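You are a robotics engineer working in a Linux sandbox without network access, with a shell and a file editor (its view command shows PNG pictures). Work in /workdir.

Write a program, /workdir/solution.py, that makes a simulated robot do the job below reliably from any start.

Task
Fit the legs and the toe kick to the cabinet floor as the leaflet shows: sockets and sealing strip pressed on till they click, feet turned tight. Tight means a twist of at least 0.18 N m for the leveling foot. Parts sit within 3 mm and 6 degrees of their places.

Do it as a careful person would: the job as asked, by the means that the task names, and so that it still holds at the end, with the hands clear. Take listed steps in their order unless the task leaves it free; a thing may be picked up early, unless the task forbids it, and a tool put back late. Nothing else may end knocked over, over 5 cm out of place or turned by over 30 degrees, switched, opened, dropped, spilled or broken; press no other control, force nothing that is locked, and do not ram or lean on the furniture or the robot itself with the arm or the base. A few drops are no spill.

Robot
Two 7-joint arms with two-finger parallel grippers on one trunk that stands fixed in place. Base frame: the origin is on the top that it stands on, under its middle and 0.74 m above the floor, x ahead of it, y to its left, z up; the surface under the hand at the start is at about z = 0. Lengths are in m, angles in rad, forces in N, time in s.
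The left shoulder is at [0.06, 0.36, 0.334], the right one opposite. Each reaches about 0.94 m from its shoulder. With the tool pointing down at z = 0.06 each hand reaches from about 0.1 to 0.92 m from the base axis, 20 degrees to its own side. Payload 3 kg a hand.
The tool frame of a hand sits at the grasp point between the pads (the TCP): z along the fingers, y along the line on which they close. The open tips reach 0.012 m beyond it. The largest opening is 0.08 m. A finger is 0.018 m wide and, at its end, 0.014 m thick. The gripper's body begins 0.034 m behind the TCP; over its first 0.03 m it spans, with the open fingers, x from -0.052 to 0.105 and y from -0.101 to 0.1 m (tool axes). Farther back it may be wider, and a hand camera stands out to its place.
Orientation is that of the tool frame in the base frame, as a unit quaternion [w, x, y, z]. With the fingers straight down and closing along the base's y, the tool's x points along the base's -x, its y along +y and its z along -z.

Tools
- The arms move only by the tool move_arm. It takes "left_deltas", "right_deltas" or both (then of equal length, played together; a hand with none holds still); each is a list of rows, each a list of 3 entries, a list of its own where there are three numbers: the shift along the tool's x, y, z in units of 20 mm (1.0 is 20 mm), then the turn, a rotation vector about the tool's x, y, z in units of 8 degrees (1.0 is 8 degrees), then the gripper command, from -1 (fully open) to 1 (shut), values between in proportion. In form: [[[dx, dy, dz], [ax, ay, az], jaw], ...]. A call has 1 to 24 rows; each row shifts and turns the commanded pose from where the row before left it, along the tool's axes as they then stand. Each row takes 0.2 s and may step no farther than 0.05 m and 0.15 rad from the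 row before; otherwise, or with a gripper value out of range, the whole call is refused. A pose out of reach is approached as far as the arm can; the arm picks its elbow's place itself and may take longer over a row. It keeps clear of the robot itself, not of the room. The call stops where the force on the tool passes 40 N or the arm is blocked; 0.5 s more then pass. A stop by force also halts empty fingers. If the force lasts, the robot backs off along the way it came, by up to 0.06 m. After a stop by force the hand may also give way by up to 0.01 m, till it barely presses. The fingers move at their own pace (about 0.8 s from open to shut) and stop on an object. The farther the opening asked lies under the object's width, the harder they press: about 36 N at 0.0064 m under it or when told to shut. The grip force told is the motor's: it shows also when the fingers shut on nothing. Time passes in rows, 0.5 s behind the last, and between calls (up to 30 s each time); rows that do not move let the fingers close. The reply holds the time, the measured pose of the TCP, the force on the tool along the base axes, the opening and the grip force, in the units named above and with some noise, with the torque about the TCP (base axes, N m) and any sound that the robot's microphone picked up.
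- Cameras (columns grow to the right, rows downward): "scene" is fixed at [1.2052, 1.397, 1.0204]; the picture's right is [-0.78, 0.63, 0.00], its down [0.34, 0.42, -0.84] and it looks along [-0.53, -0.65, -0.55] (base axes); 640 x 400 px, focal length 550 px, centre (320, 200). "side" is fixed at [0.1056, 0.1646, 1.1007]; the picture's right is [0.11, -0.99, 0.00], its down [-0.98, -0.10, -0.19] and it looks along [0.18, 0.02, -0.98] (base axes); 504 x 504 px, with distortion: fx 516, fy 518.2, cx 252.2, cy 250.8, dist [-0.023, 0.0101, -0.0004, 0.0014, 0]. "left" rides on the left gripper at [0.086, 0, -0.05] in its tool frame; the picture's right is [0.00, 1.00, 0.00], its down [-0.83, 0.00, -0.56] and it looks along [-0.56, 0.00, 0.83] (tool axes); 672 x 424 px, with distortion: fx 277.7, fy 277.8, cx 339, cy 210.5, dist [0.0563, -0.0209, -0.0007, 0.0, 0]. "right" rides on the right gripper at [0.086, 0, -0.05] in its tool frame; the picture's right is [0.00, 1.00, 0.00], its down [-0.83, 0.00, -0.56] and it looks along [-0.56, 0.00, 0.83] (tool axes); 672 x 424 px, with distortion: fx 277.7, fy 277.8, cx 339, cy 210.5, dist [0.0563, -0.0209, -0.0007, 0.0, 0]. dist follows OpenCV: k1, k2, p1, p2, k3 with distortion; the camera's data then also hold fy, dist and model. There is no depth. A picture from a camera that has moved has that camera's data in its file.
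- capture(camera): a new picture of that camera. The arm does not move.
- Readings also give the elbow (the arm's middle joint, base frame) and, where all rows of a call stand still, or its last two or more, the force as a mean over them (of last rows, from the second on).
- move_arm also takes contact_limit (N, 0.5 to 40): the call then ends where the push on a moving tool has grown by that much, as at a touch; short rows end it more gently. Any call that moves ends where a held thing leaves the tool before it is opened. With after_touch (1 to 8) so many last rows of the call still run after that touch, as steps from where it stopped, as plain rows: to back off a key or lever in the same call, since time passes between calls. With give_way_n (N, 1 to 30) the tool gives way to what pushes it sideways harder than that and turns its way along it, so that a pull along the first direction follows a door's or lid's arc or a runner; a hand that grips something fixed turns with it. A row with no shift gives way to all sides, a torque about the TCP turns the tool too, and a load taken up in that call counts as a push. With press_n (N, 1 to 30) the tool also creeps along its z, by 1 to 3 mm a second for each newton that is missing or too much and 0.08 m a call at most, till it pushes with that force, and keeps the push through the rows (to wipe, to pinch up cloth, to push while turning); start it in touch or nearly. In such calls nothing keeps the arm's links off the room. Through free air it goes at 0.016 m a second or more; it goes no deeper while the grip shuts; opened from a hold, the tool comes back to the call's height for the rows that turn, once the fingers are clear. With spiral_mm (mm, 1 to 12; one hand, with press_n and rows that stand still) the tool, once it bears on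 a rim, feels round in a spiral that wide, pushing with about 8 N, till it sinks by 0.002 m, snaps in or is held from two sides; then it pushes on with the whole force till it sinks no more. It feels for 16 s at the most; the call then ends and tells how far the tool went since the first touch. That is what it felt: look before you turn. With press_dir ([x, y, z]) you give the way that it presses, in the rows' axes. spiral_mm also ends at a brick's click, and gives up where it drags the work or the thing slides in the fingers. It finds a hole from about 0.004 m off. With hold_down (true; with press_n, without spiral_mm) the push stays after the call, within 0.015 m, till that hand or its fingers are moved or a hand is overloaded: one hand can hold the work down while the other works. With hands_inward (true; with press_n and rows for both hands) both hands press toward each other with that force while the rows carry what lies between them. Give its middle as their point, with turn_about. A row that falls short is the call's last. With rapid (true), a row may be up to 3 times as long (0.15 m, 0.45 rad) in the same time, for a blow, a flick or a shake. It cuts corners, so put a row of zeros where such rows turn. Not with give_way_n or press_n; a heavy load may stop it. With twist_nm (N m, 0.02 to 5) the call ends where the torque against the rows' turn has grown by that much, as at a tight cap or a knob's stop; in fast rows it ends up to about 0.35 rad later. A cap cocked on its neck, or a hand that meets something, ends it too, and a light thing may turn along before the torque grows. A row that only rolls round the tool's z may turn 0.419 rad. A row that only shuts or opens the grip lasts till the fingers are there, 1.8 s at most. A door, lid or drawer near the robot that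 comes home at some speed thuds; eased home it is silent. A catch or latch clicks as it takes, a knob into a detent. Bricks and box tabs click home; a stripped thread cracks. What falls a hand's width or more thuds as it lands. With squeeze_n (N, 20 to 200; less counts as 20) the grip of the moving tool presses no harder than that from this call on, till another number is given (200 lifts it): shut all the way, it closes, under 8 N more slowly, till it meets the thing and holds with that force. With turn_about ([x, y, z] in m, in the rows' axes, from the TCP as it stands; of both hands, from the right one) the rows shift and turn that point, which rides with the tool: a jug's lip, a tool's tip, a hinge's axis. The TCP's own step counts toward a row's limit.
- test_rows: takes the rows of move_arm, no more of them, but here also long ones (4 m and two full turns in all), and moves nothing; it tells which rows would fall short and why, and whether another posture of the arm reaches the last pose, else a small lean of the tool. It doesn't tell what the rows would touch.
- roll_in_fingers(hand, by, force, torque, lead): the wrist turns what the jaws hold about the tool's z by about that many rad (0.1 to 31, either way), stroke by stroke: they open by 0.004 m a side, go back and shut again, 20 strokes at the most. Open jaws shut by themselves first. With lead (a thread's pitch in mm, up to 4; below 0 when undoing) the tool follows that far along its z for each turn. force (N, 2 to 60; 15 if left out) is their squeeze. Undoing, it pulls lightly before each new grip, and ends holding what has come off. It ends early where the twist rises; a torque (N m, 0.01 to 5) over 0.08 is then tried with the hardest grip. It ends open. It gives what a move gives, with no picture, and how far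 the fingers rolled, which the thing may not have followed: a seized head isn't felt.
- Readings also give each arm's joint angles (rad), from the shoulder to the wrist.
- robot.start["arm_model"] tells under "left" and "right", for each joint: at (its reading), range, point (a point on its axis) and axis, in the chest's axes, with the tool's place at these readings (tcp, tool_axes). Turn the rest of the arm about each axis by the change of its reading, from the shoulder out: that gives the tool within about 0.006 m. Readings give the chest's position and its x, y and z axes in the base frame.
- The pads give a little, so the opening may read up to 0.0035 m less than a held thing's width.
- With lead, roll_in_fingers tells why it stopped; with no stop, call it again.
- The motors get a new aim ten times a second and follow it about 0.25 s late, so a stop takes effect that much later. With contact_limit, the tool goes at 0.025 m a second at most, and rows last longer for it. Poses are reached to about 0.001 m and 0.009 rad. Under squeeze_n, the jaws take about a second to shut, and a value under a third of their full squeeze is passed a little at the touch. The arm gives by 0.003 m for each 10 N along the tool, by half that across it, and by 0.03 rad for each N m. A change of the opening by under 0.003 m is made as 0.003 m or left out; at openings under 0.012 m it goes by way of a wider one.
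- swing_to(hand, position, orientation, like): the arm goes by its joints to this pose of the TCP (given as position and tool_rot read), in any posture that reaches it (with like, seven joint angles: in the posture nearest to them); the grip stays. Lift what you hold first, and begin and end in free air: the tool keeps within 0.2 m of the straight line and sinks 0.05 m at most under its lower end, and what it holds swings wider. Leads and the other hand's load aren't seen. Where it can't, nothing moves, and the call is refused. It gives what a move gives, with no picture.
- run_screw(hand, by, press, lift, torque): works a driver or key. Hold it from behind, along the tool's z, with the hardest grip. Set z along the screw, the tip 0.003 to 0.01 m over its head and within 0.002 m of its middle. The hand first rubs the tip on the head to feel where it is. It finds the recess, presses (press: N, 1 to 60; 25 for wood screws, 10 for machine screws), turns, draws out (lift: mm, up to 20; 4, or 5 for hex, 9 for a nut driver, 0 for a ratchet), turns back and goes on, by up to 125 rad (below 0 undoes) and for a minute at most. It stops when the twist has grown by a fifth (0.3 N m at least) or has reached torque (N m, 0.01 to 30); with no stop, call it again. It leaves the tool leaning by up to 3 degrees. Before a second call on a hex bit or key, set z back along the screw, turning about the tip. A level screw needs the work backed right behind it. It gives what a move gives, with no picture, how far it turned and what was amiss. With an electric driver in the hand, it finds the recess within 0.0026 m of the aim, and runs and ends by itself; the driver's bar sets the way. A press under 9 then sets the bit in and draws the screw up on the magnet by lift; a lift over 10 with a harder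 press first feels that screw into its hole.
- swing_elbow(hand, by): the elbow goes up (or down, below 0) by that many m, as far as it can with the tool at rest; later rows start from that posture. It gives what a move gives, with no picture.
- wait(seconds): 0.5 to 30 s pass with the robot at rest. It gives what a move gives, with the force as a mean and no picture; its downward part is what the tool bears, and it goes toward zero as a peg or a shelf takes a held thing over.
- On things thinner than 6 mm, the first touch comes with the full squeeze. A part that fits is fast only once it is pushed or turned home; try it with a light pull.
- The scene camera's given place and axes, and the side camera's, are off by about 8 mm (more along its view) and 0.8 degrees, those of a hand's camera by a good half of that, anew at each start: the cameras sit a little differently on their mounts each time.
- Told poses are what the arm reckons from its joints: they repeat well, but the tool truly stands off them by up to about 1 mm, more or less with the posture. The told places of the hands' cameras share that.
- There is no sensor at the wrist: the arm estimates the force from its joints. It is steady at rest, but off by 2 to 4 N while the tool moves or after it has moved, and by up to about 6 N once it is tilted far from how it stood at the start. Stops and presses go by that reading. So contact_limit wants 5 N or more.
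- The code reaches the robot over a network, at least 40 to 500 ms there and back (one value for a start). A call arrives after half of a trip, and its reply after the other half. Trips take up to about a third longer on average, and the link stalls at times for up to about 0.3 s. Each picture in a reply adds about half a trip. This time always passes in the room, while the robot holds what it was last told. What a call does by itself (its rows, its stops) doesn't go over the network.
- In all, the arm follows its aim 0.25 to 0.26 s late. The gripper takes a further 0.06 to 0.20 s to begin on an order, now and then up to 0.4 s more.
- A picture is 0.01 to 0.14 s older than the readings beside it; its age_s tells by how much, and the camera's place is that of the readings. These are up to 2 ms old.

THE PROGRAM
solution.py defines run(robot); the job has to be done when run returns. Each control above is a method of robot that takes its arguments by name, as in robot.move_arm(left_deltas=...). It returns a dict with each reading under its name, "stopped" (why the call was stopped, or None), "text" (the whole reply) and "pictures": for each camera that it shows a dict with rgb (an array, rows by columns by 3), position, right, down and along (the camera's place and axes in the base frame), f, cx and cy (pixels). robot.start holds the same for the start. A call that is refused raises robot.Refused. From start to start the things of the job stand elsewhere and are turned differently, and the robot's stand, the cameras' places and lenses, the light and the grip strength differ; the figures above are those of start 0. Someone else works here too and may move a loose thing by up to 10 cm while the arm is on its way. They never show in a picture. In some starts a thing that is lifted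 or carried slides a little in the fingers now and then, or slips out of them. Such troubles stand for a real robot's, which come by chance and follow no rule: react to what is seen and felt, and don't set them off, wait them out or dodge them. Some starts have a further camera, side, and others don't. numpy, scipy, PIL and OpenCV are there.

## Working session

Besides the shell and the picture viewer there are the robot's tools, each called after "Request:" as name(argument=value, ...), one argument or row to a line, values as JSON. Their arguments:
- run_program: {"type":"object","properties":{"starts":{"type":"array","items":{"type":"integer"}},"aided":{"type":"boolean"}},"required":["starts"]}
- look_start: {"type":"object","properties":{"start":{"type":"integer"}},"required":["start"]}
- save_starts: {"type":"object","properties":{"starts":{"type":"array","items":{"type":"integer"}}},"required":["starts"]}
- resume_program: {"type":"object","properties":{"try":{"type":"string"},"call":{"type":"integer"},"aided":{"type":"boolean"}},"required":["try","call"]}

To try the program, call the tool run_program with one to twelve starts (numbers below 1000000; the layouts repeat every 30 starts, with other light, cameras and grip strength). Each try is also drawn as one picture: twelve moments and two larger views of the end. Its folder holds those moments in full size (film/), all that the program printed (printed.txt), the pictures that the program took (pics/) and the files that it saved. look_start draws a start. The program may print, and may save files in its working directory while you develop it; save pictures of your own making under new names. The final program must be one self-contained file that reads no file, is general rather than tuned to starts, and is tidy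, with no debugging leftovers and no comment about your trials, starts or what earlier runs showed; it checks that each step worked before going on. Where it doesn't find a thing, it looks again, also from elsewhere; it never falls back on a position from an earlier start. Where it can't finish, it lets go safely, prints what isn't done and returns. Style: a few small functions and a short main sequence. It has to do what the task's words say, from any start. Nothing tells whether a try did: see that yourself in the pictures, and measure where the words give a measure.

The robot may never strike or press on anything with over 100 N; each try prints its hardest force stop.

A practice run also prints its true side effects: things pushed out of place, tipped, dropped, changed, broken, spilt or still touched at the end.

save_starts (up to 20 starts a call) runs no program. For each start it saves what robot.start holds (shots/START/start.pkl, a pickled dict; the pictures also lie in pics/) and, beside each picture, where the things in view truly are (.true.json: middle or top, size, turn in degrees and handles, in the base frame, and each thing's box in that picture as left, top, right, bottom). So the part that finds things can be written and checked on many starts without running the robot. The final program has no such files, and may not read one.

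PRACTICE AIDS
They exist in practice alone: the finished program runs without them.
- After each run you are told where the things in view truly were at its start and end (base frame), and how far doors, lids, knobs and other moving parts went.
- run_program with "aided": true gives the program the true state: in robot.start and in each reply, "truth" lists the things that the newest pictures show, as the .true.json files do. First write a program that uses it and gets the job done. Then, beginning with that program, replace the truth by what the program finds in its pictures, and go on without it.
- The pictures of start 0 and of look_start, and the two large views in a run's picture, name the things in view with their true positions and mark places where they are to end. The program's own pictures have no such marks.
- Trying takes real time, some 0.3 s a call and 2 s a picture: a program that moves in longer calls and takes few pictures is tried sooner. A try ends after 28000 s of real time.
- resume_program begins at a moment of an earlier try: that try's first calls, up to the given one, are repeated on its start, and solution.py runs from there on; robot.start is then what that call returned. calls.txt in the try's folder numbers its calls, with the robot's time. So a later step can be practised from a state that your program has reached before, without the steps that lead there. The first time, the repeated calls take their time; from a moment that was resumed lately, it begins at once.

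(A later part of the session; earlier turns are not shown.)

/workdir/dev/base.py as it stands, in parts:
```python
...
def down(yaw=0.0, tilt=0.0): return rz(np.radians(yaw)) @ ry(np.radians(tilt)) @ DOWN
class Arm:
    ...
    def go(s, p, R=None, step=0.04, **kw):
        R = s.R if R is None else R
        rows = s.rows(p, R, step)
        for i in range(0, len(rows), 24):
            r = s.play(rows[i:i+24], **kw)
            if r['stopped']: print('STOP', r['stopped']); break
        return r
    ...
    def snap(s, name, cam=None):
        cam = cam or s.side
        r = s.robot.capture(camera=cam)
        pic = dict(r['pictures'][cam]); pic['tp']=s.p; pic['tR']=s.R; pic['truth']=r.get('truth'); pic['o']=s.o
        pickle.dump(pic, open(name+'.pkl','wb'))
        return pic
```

```bash
cd /workdir; ls -R runs/003_start0 | head -80; cat runs/003_start0/calls.txt | head -8; head -30 runs/003_start0/printed.txt
cat > dev/mont.py <<'E'
import sys,pickle,numpy as np,cv2
def load(f):
    if f.endswith('.pkl'): return pickle.load(open(f,'rb'))['rgb']
    return cv2.imread(f)[:,:,::-1]
if __name__=='__main__':
    out,cols,sc=sys.argv[1],int(sys.argv[2]),float(sys.argv[3])
    ims=[]
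    for f in sys.argv[4:]:
        crop=None
        if ':' in f: f,c=f.split(':'); crop=list(map(int,c.split(',')))
        im=load(f)
        if crop: im=im[crop[1]:crop[3],crop[0]:crop[2]]
        g=float(__import__('os').environ.get('G',1))
        im=(255*(im/255.)**g).astype(np.uint8)
        im=cv2.resize(im,None,fx=sc,fy=sc,interpolation=cv2.INTER_CUBIC if sc>1 else cv2.INTER_AREA)
        im=np.ascontiguousarray(im); cv2.putText(im,f.split('/')[-1][:-4],(3,14),0,0.5,(255,255,0),1); ims.append(im)
    h=max(i.shape[0] for i in ims); w=max(i.shape[1] for i in ims)
    M=np.zeros((h*((len(ims)+cols-1)//cols),w*cols,3),np.uint8)
    for k,i in enumerate(ims): M[h*(k//cols):h*(k//cols)+i.shape[0],w*(k%cols):w*(k%cols)+i.shape[1]]=i
    cv2.imwrite(out,M[:,:,::-1])
E
```

```text
runs/003_start0:
calls.txt
film
film.png
l_clip.pkl
l_floor.pkl
l_leaf1.pkl
l_leaf2.pkl
l_leaf3.pkl
l_top.pkl
pics
printed.txt
r_in.pkl
r_in2.pkl
r_in3.pkl
r_out.pkl
r_top.pkl
r_top1.pkl
r_top2.pkl
solution.py

runs/003_start0/film:
00_0s.png
01_6s.png
02_6s.png
03_14s.png
04_19s.png
05_26s.png
06_26s.png
07_32s.png
08_38s.png
09_46s.png
10_46s.png
11_49s.png

runs/003_start0/pics:
000_left.json
000_left.png
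000_right.json
000_right.png
000_scene.json
000_scene.png
000_side.json
000_side.png
003_right.json
003_right.png
006_right.json
006_right.png
008_right.json
008_right.png
011_right.json
011_right.png
013_right.json
013_right.png
015_right.json
015_right.png
020_right.json
020_right.png
024_left.json
024_left.png
026_left.json
026_left.png
029_left.json
029_left.png
031_left.json
031_left.png
033_left.json
033_left.png
037_left.json
037_left.png
1 2.3 s move_arm
2 4.2 s move_arm
3 4.5 s capture
4 6.4 s move_arm
5 6.7 s capture
6 9.0 s move_arm
7 9.3 s capture
8 14.3 s move_arm
clock: 2.3
left_position: [0.4284, 0.5511, 0.2677]
left_tool_rot: [0.0, 0.001, 1.0, 0.0]
left_contact_force: [-0.4, -0.7, -0.1]
left_torque: [0.0, 0.0, 0.0]
left_opening: 0.08
left_finger_force: 0.1
left_joint angles: [-0.515, -0.314, 0.037, 2.588, 0.014, 0.867, -0.49]
left_elbow: [0.0449, 0.348, 0.66]
right_position: [0.4, -0.1203, 0.3188]
right_tool_rot: [0.001, 0.001, 1.0, 0.001]
right_contact_force: [-0.2, -0.6, -0.4]
right_torque: [0.16, -0.01, 0.02]
right_opening: 0.08
right_finger_force: 0.1
right_joint angles: [0.585, -0.384, 0.028, 2.51, 0.014, 1.014, 0.606]
right_elbow: [0.024, -0.3809, 0.6579]
right joints allow a turn about the tool's z of: [1.571, -5.061]
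chest position: [0.0, 0.0, 0.334]
chest axes: [[1.0, -0.0002, 0.0], [0.0002, 1.0, 0.0], [0.0, 0.0, 1.0]]
dict_keys(['stopped', 'text', 'clock', 'left_position', 'left_tool_rot', 'left_contact_force', 'left_torque', 'left_opening', 'left_finger_force', 'left_joint angles', 'left_elbow', 'right_position', 'right_tool_rot', 'right_contact_force', 'right_torque', 'right_opening', 'right_finger_force', 'right_joint angles', 'right_elbow', "right joints allow a turn about the tool's z of", 'chest position', 'chest axes', 'truth', 'pictures'])
right err [-0.1 -0.3  0.6] [0.  0.3 0. ] [0.557, 0.122, -0.075, 2.22, 0.278, 1.353, 0.34] 4.2 []
right err [ 0.6 -0.1 -0.6] [-0.19 -0.06  0.18] [0.578, 0.063, -0.038, 2.571, 0.333, 1.058, 0.29] 6.4 []
right err [ 0.8 -0.4  1.1] [ 0.07 -0.28  0.22] [0.497, 0.463, -0.147, 1.948, 0.264, 1.309, 0.201] 9.0 []
right err [-0.4  0.5 -0.2] [ 0.08  0.08 -0.32] [2.45, 1.002, -1.702, 2.498, 1.115, 1.199, 1.58] 14.3 []
right err [ 0.   0.7 -0.3] [ 0.08  0.4  -0.08] [1.974, 0.977, -1.438, 2.29, 1.169, 1.112, 1.393] 16.4 []
right err [ 0.  -1.4 -0.6] [ 0.08 -0.41  0.32] [2.779, 1.023, -1.681, 2.77, 1.255, 1.096, 1.62] 19.0 []
right err [ 0.5  0.5 -0.5] [-0.11  0.46  0.23] [2.419, 0.609, -2.025, 2.402, 0.607, 1.126, 0.014] 23.0 []
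right err [ 0.   0.1 -0.3] [ 0.08 -0.24  0.08] [2.566, 0.63, -2.03, 2.875, 0.852, 0.777, -1.808] 26.5 []
right err [0.4 0.3 0.6] [-0.23 -0.34 -0.23] [2.309, 1.056, -2.159, 2.752, 0.85, 1.288, -0.496] 30.4 []
```

```bash
cd /workdir/runs/003_start0; G=0.7 python3 ../../dev/mont.py /tmp/a.png 2 1.4 r_top.pkl r_top1.pkl r_in.pkl r_in2.pkl r_in3.pkl r_out.pkl;  G=0.8 python3 ../../dev/mont.py /tmp/b.png 2 1.4 l_top.pkl l_floor.pkl l_leaf1.pkl l_leaf2.pkl l_leaf3.pkl l_clip.pkl
```

```text
(no output)
```

View /tmp/a.png

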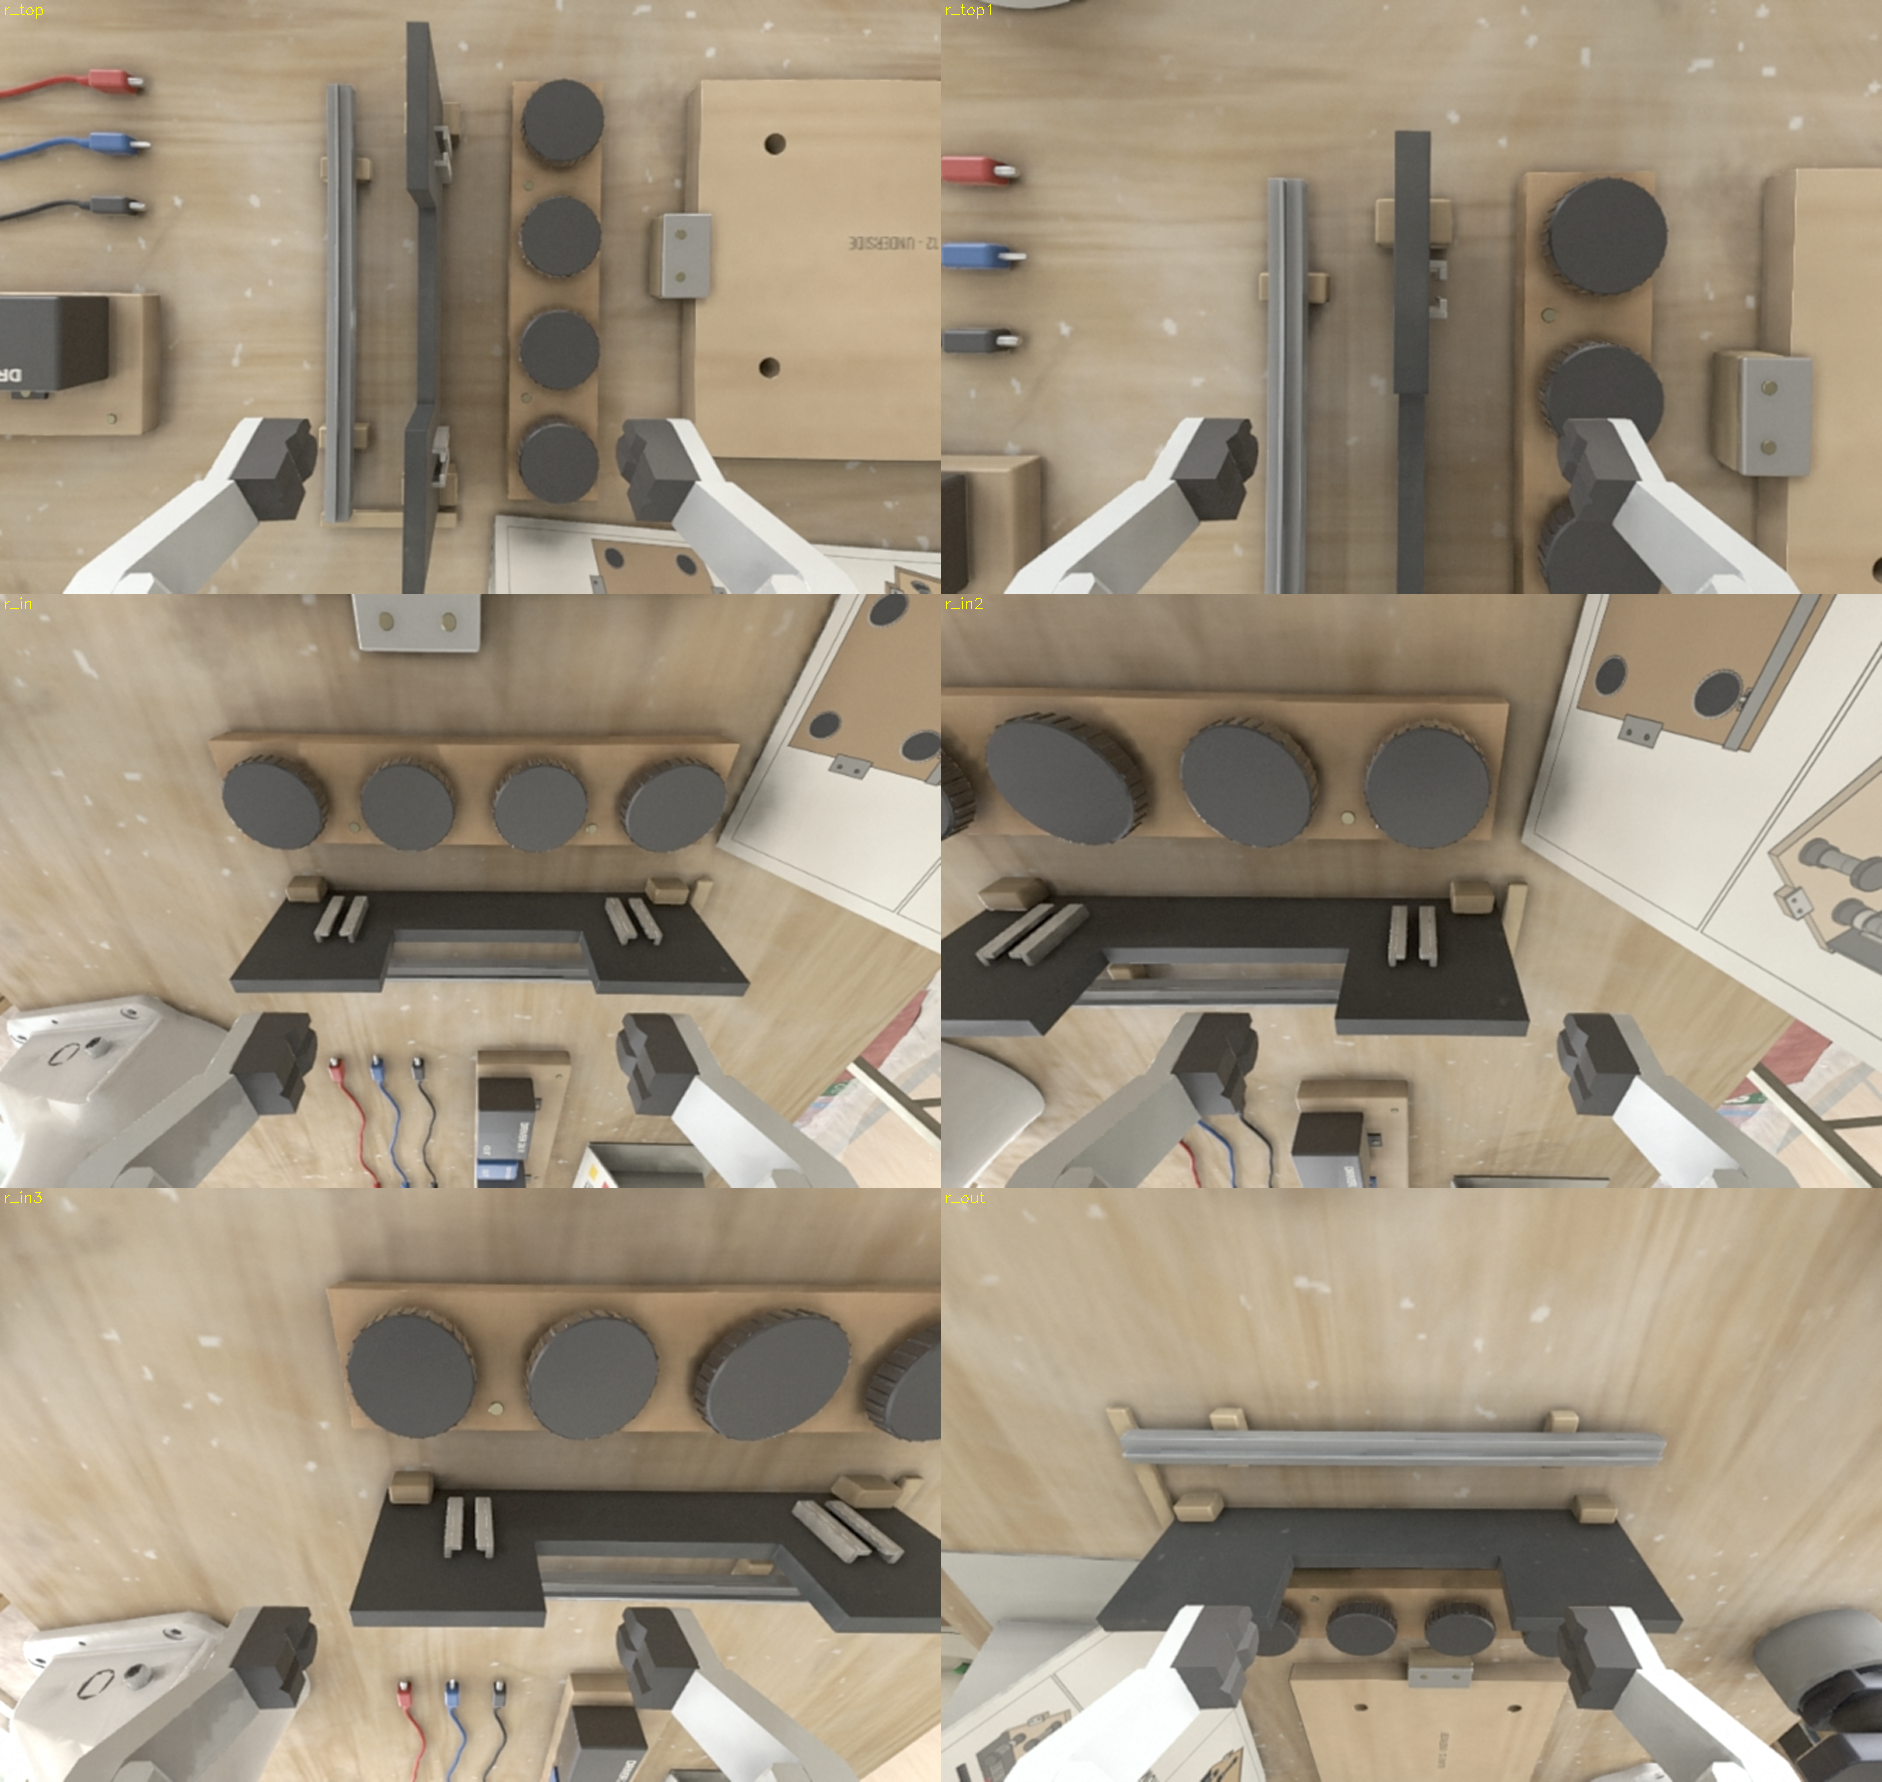

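View /tmp/b.png

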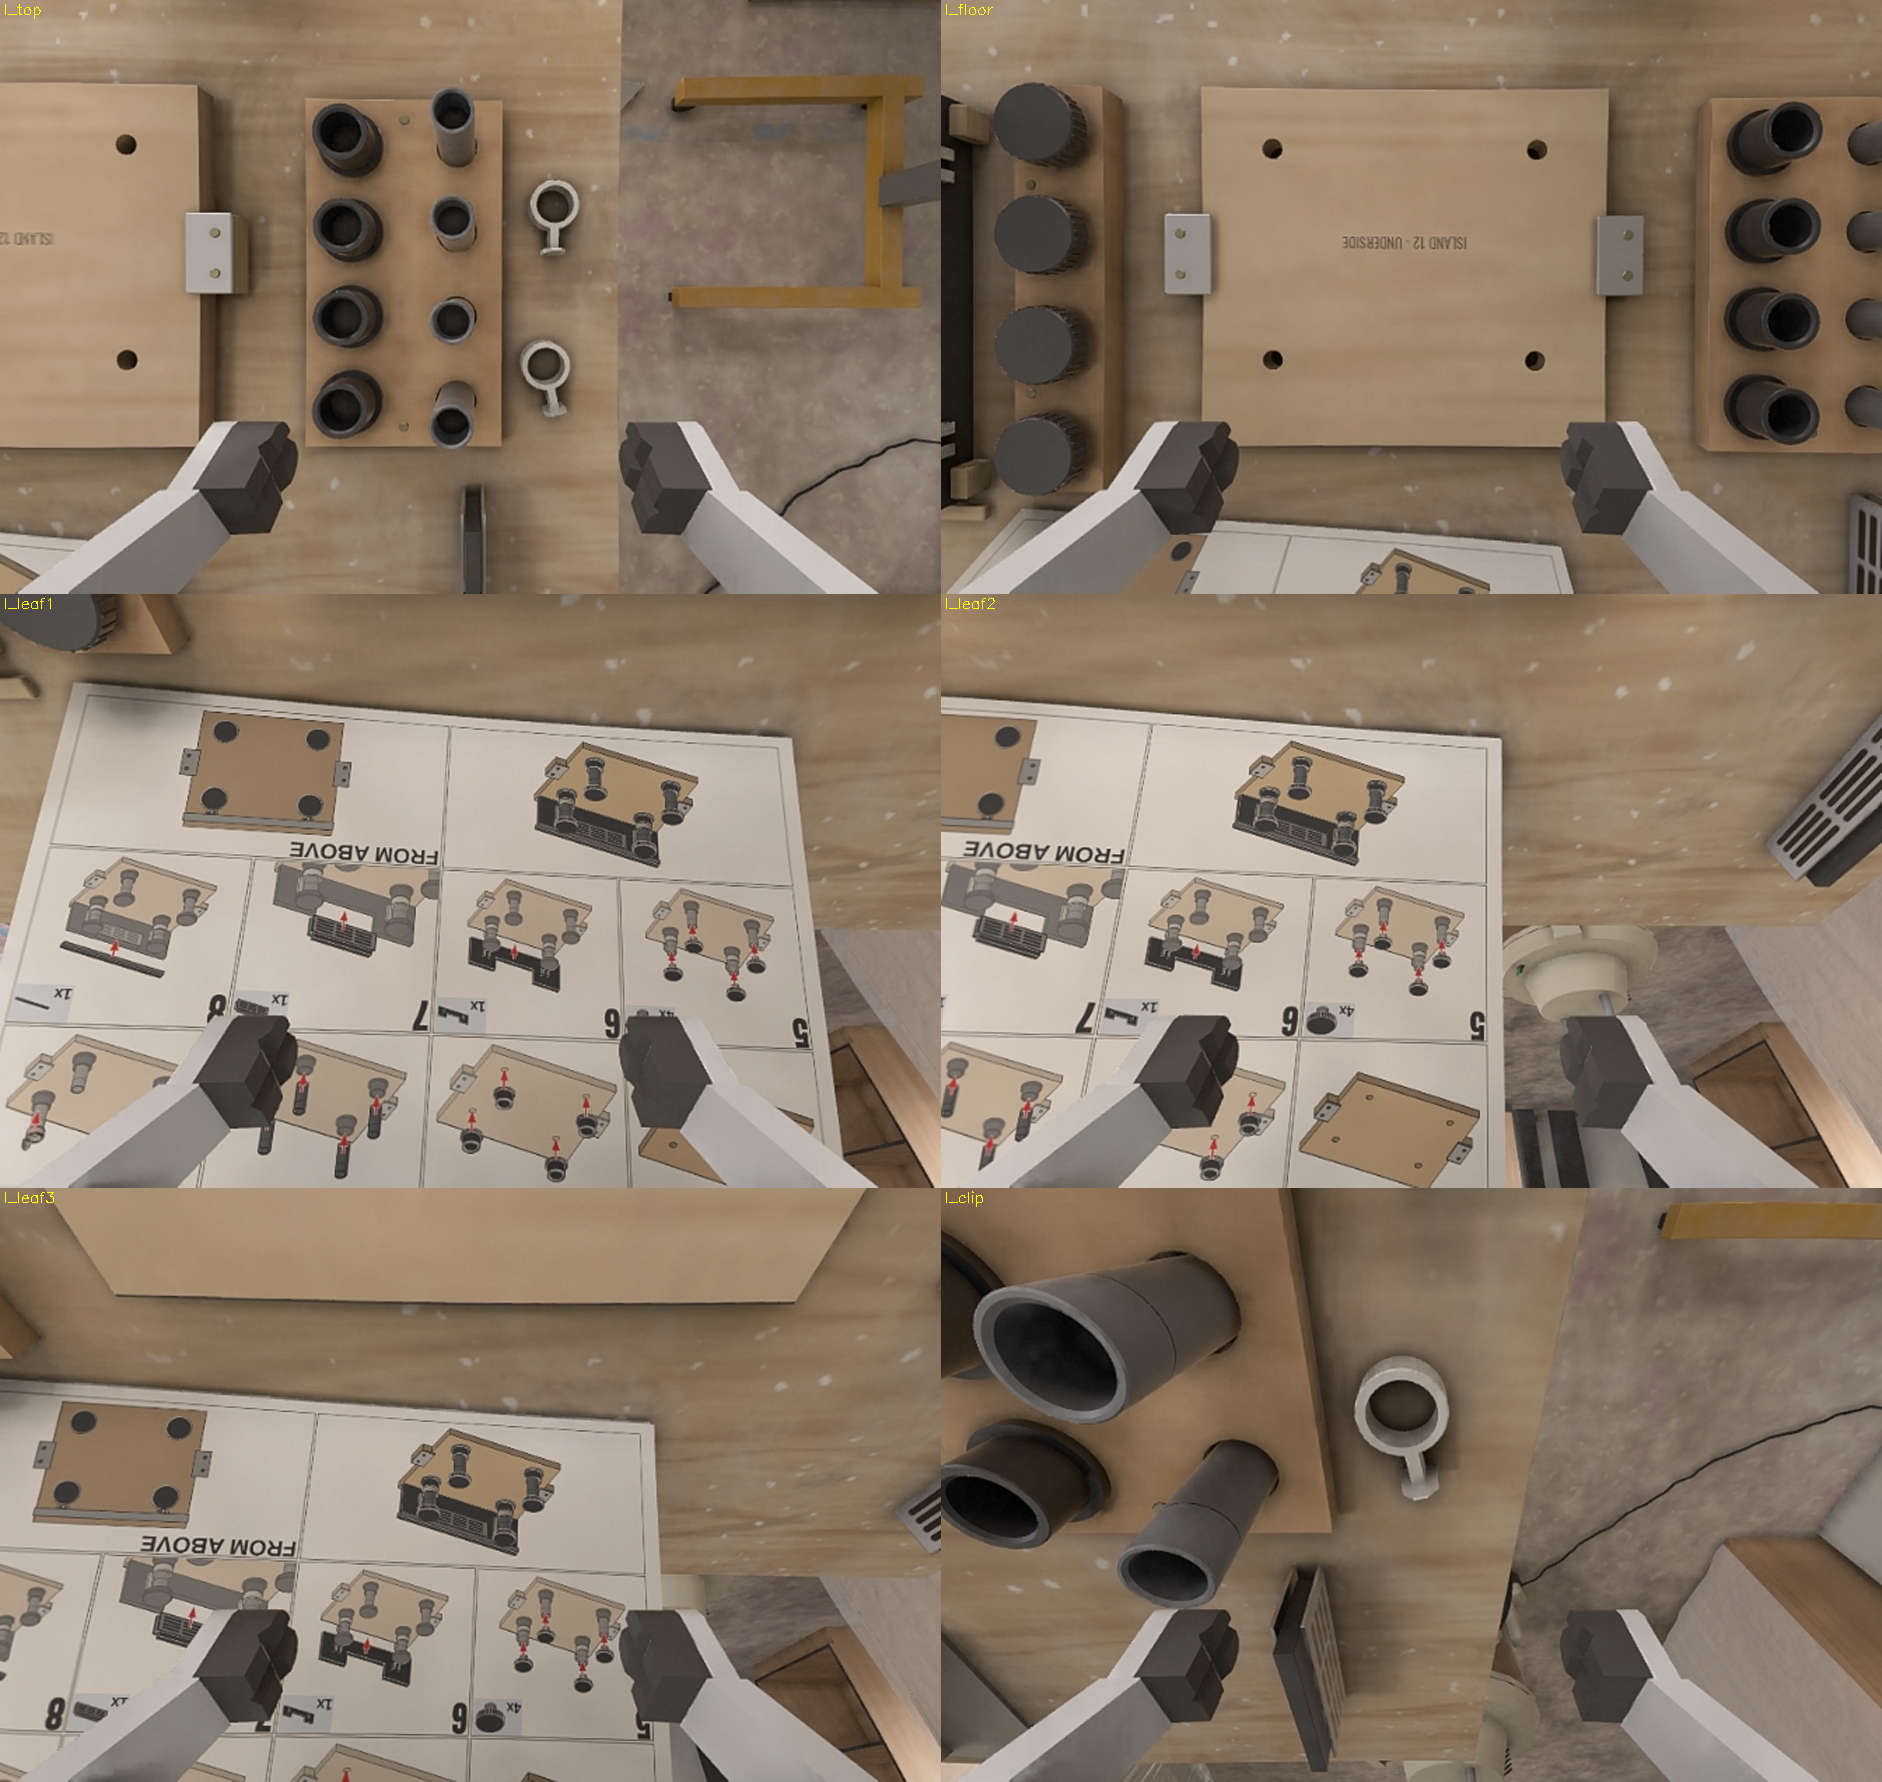

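```bash
cd /workdir/dev && cat > e2.py <<'E'
def cam_at(a, c, yaw, tilt):
    R = down(yaw, tilt)
    p = np.array(c) - R @ np.array([0.086,0,-0.05])
    r = a.go(p, R)
    return r
def run(robot):
    L, R = Arm(robot,'left'), Arm(robot,'right')
    R.go([0.40,-0.15,0.32], down(0))
    cam_at(L,[0.45,0.2,0.3],0,-10)
    for i,(x,y,z) in enumerate([(0.50,0.09,0.155),(0.51,0.25,0.155),(0.55,0.05,0.215),(0.55,0.14,0.215),(0.60,0.04,0.29)]):
        cam_at(L,[x,y,z],0,-10); L.snap('leaf%d'%i)
    cam_at(L,[0.45,0.2,0.35],0,0)
    cam_at(L,[0.45,0.45,0.3],0,0)
    cam_at(L,[0.58,0.43,0.25],90,0)
    cam_at(L,[0.60,0.43,0.11],90,-20); L.snap('gr_side')
    cam_at(L,[0.58,0.45,0.25],90,0)
    cam_at(L,[0.50,0.553,0.25],0,0)
    cam_at(L,[0.52,0.553,0.15],0,0); L.snap('gr_end')
    cam_at(L,[0.50,0.553,0.25],0,0)
    cam_at(L,[0.44,0.62,0.2],0,30); L.snap('clip_top')
    cam_at(L,[0.40,0.62,0.25],-45,0)
    cam_at(L,[0.40,0.72,0.2],-90,0)
    cam_at(L,[0.45,0.72,0.11],-90,-10); L.snap('clip_side')
    cam_at(L,[0.58,0.68,0.11],-90,-10); L.snap('gr_side2')
    cam_at(L,[0.40,0.72,0.25],-90,0)
    cam_at(L,[0.36,0.4,0.3],0,0)
    cam_at(L,[0.36,0.32,0.3],90,0)
    cam_at(L,[0.36,0.34,0.14],90,-15); L.snap('sock_side')
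    cam_at(L,[0.36,0.32,0.3],90,0)
    cam_at(R,[0.15,-0.2,0.3],0,0)
    cam_at(R,[0.14,-0.21,0.13],0,-20); R.snap('strip_end')
    cam_at(R,[0.15,-0.15,0.3],0,0)
    cam_at(R,[0.28,-0.135,0.19],0,34); R.snap('kick_slot')
E
cat base.py e2.py > ../solution.py
```

```text
(no output)
```

Request:
run_program(
  starts=[0],
)

```text
start 0: the program ran to its end; ended at 74 s after 42 calls; force stops 0; side effects: none; picture: runs/004_start0/film.png
truly, at the start (base frame, m): leg tube middle [0.26, 0.54, 0.038], turned 0.0 degrees; leg tube middle [0.325, 0.54, 0.038], turned 0.0 degrees; leg tube middle [0.39, 0.54, 0.038], turned 0.0 degrees; leg tube middle [0.455, 0.54, 0.038], turned 0.0 degrees; toe kick clip middle [0.313, 0.615, 0.012], turned -90.0 degrees; toe kick clip middle [0.437, 0.611, 0.012], turned -78.0 degrees; toe kick middle [0.38, -0.146, 0.046], turned -180.0 degrees; vent grille middle [0.597, 0.553, 0.025], turned 0.0 degrees; leg socket middle [0.26, 0.46, 0.023], turned 0.0 degrees; leveling foot middle [0.255, -0.06, 0.022], turned 0.0 degrees; leg socket middle [0.325, 0.46, 0.023], turned 0.0 degrees; leveling foot middle [0.332, -0.06, 0.022], turned 0.0 degrees; leg socket middle [0.39, 0.46, 0.023], turned 0.0 degrees; leveling foot middle [0.409, -0.06, 0.022], turned 0.0 degrees; leg socket middle [0.455, 0.46, 0.023], turned 0.0 degrees; leveling foot middle [0.486, -0.06, 0.022], turned 0.0 degrees
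truly, at the end (base frame, m): leg tube middle [0.26, 0.54, 0.038], turned 0.0 degrees; leg tube middle [0.325, 0.54, 0.038], turned 0.0 degrees; leg tube middle [0.39, 0.54, 0.038], turned 0.0 degrees; leg tube middle [0.455, 0.54, 0.038], turned 0.0 degrees; toe kick clip middle [0.313, 0.615, 0.012], turned -90.0 degrees; toe kick clip middle [0.437, 0.611, 0.012], turned -78.0 degrees; toe kick middle [0.38, -0.146, 0.046], turned -180.0 degrees; vent grille middle [0.597, 0.553, 0.025], turned 0.0 degrees; leg socket middle [0.26, 0.46, 0.023], turned 0.0 degrees; leveling foot middle [0.255, -0.06, 0.022], turned 0.0 degrees; leg socket middle [0.325, 0.46, 0.023], turned 0.0 degrees; leveling foot middle [0.332, -0.06, 0.022], turned 0.0 degrees; leg socket middle [0.39, 0.46, 0.023], turned 0.0 degrees; leveling foot middle [0.409, -0.06, 0.022], turned 0.0 degrees; leg socket middle [0.455, 0.46, 0.023], turned 0.0 degrees; leveling foot middle [0.486, -0.06, 0.022], turned 0.0 degrees
```

```bash
cd /workdir/runs/004_start0; python3 - <<'E'
import pickle,cv2,numpy as np
ims=[pickle.load(open(f'leaf{i}.pkl','rb'))['rgb'][::-1,::-1] for i in range(5)]
ims=[cv2.resize(np.ascontiguousarray(i[90:]),None,fx=1.4,fy=1.4,interpolation=cv2.INTER_CUBIC) for i in ims]+[np.zeros((468,941,3),np.uint8)]
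M=np.vstack([np.hstack(ims[i:i+2]) for i in (0,2,4)])
cv2.imwrite('/tmp/a.png',(255*(M[:,:,::-1]/255.)**0.75).astype(np.uint8))
E
G=0.65 python3 ../../dev/mont.py /tmp/b.png 2 1.4 gr_side.pkl:0,0,672,340 gr_end.pkl:0,0,672,340 clip_top.pkl:0,0,672,340 clip_side.pkl:0,0,672,340 gr_side2.pkl:0,0,672,340 sock_side.pkl:0,0,672,340 strip_end.pkl:0,0,672,340 kick_slot.pkl:0,0,672,340
```

```text
(no output)
```

View /tmp/a.png

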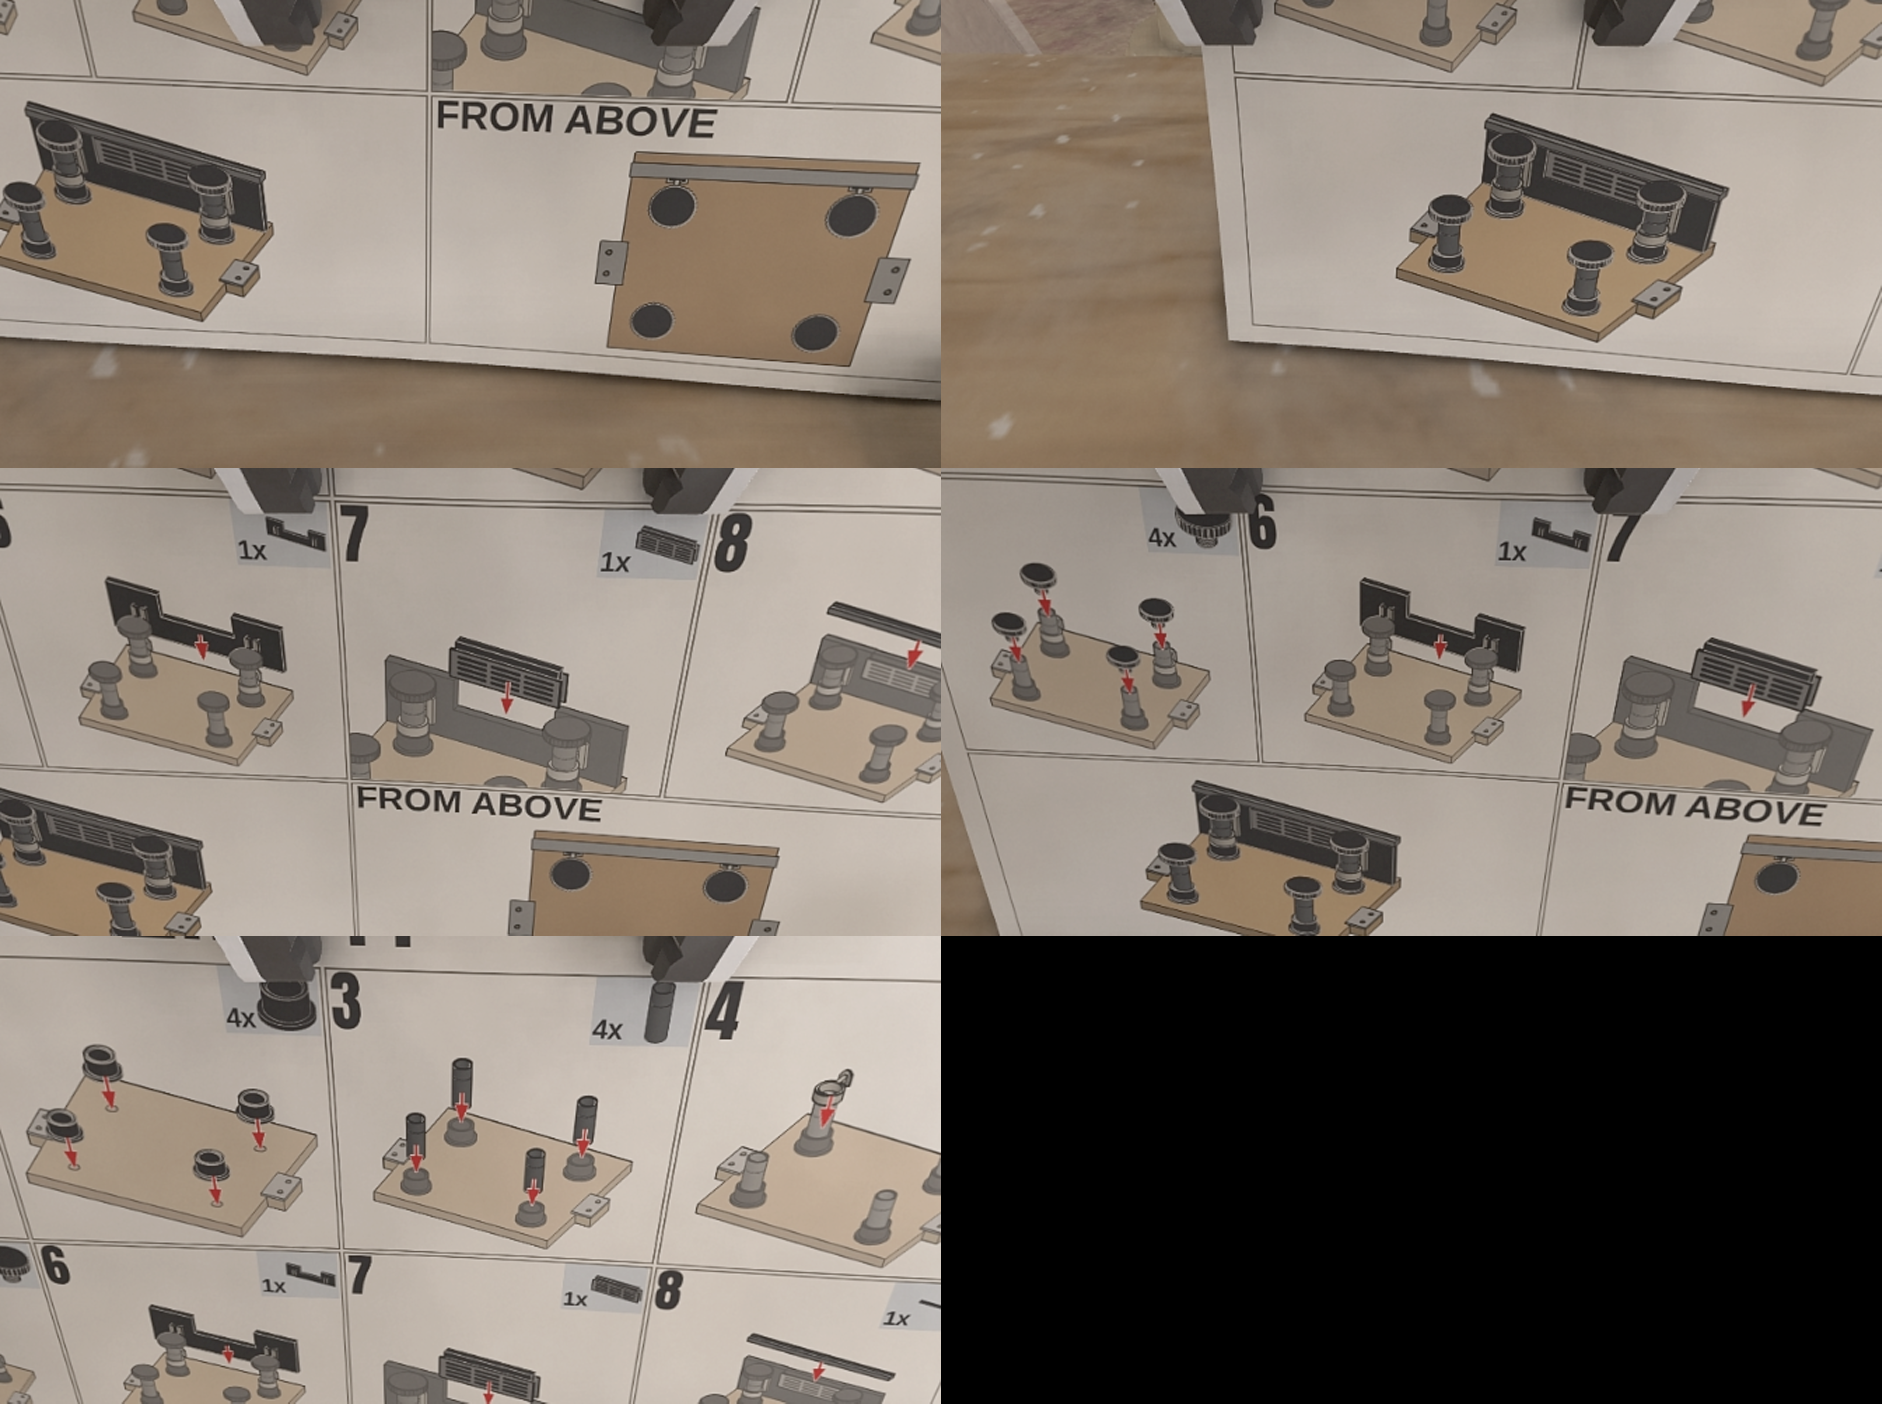

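View /tmp/b.png

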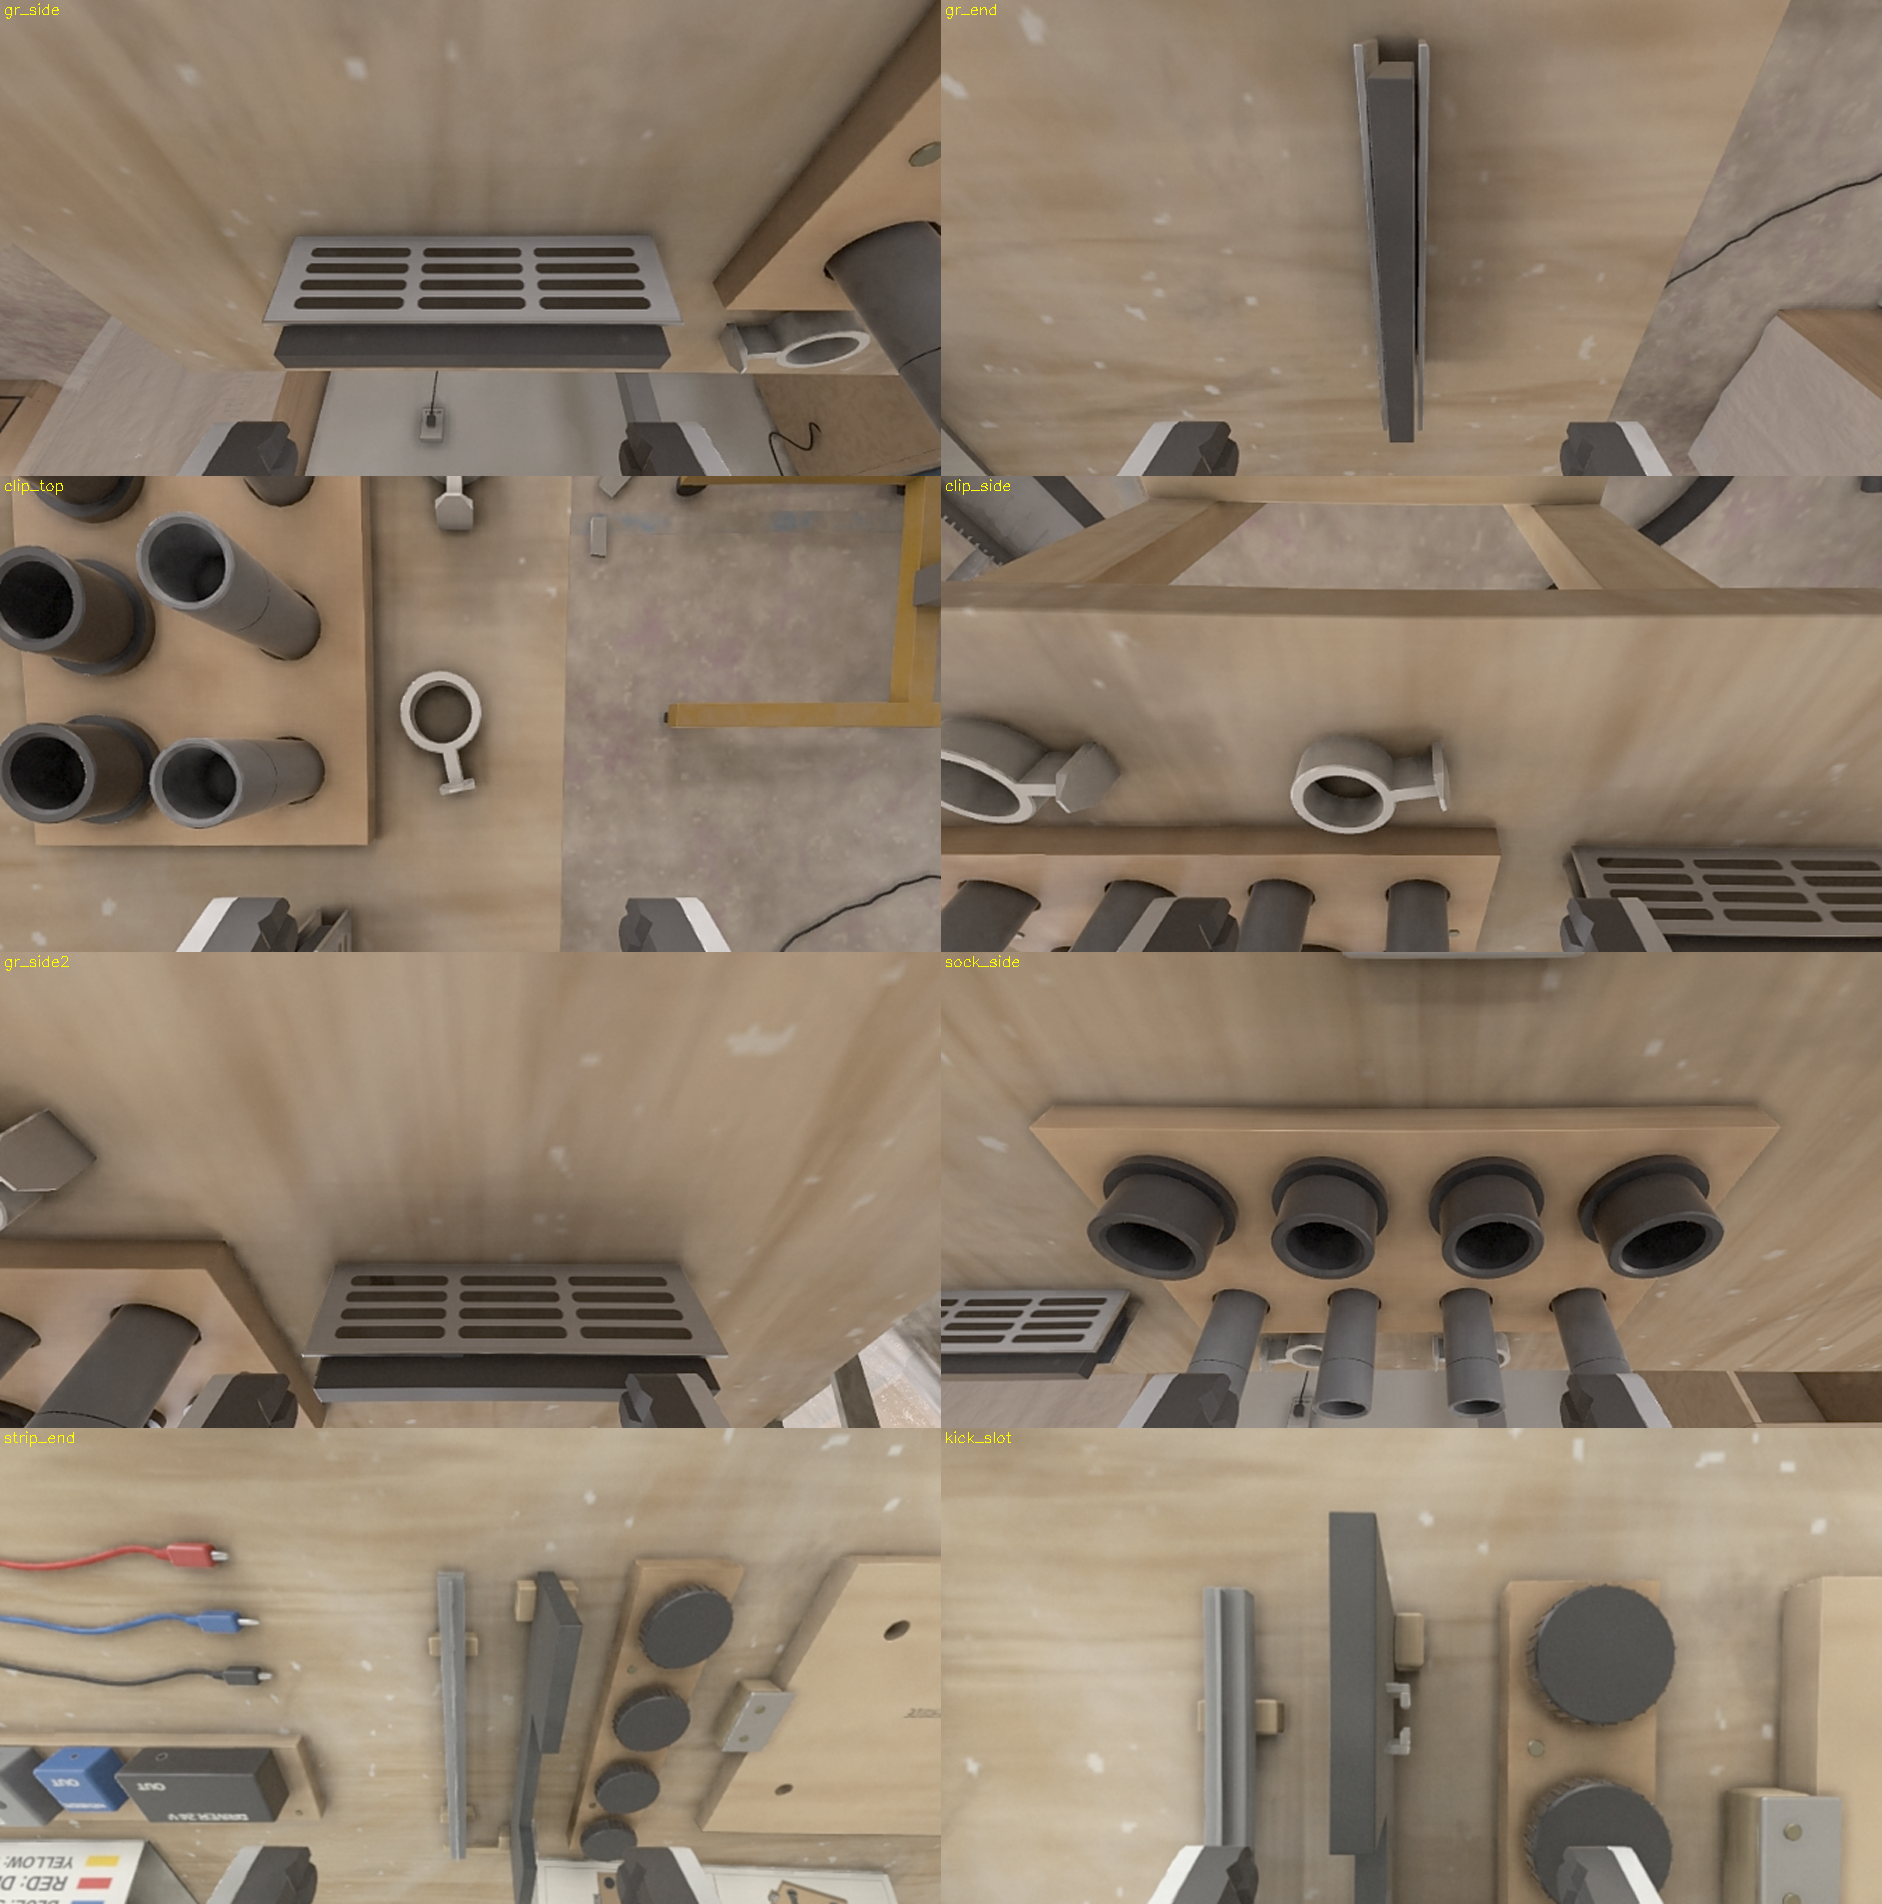

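```bash
cd /workdir/dev && cat > e3.py <<'E'
def look(a, target, dist, yaw, tilt):
    R = down(yaw, tilt)
    along = R @ np.array([-0.56,0,0.83])
    p = np.array(target) - dist*along - R @ np.array([0.086,0,-0.05])
    r = a.go(p, R)
    print(a.side, 'err', np.round((a.p-p)*1000,1), r[a.side+'_joint angles'], r[a.side+" joints allow a turn about the tool's z of"], r[a.side+'_elbow'])
def run(robot):
    L, R = Arm(robot,'left'), Arm(robot,'right')
    R.go([0.40,-0.25,0.32], down(0))
    for a in (L,R):
        for i,(d,yaw,tilt) in enumerate([(0.3,0,30),(0.24,0,0),(0.24,0,25),(0.28,70,0),(0.26,70,25),(0.26,0,10),(0.28,-70,0),(0.26,-70,25),(0.2,0,10)]):
            look(a,[0.37,0.2,0.02],d,yaw,tilt); a.snap('%s%d'%(a.side,i))
        a.go([0.4,0.2,0.3],down(0))
        if a is L: a.go([0.4,0.58,0.3],down(0))
E
cat base.py e3.py > ../solution.py
cat > geo.py <<'E'
import numpy as np, cv2, pickle
from scipy.spatial.transform import Rotation as Rot
from scipy.optimize import least_squares
from scipy.ndimage import map_coordinates, gaussian_filter
def load(f): return pickle.load(open(f,'rb'))
def pose(pic, c=np.zeros(6)):
    R=np.array([pic['right'],pic['down'],pic['along']]).T
    R=Rot.from_matrix(R).as_matrix()
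    return np.array(pic['position'])+R@c[:3], R@Rot.from_rotvec(c[3:]).as_matrix()
def K(pic): return np.array([[pic['f'],0,pic['cx']],[0,pic.get('fy',pic['f']),pic['cy']],[0,0,1.]])
def proj(pic,P,c=np.zeros(6)):
    p,R=pose(pic,c); q=(np.asarray(P,float)-p)@R
    x,y=q[...,0]/q[...,2],q[...,1]/q[...,2]; k1,k2,p1,p2,k3=pic.get('dist',np.zeros(5)); r2=x*x+y*y
    g=1+k1*r2+k2*r2**2+k3*r2**3
    return np.stack([pic['f']*(x*g+2*p1*x*y+p2*(r2+2*x*x))+pic['cx'],pic.get('fy',pic['f'])*(y*g+p1*(r2+2*y*y)+2*p2*x*y)+pic['cy']],-1)
def ray(pic,uv,c=np.zeros(6)):
    p,R=pose(pic,c); n=cv2.undistortPoints(np.array(uv,float).reshape(-1,1,2),K(pic),np.array(pic.get('dist',np.zeros(5)),float)).reshape(-1,2)
    return p,np.c_[n,np.ones(len(n))]@R.T
def plane(pic,origin,u,v,w,h,res,c=np.zeros(6)):
    a,b=np.meshgrid(np.arange(int(round(w/res)))*res,np.arange(int(round(h/res)))*res)
    uv=proj(pic,np.array(origin)+a[...,None]*np.array(u)+b[...,None]*np.array(v),c).astype(np.float32)
    return cv2.remap(pic['rgb'],uv[...,0],uv[...,1],cv2.INTER_CUBIC)
E
```

```text
(no output)
```

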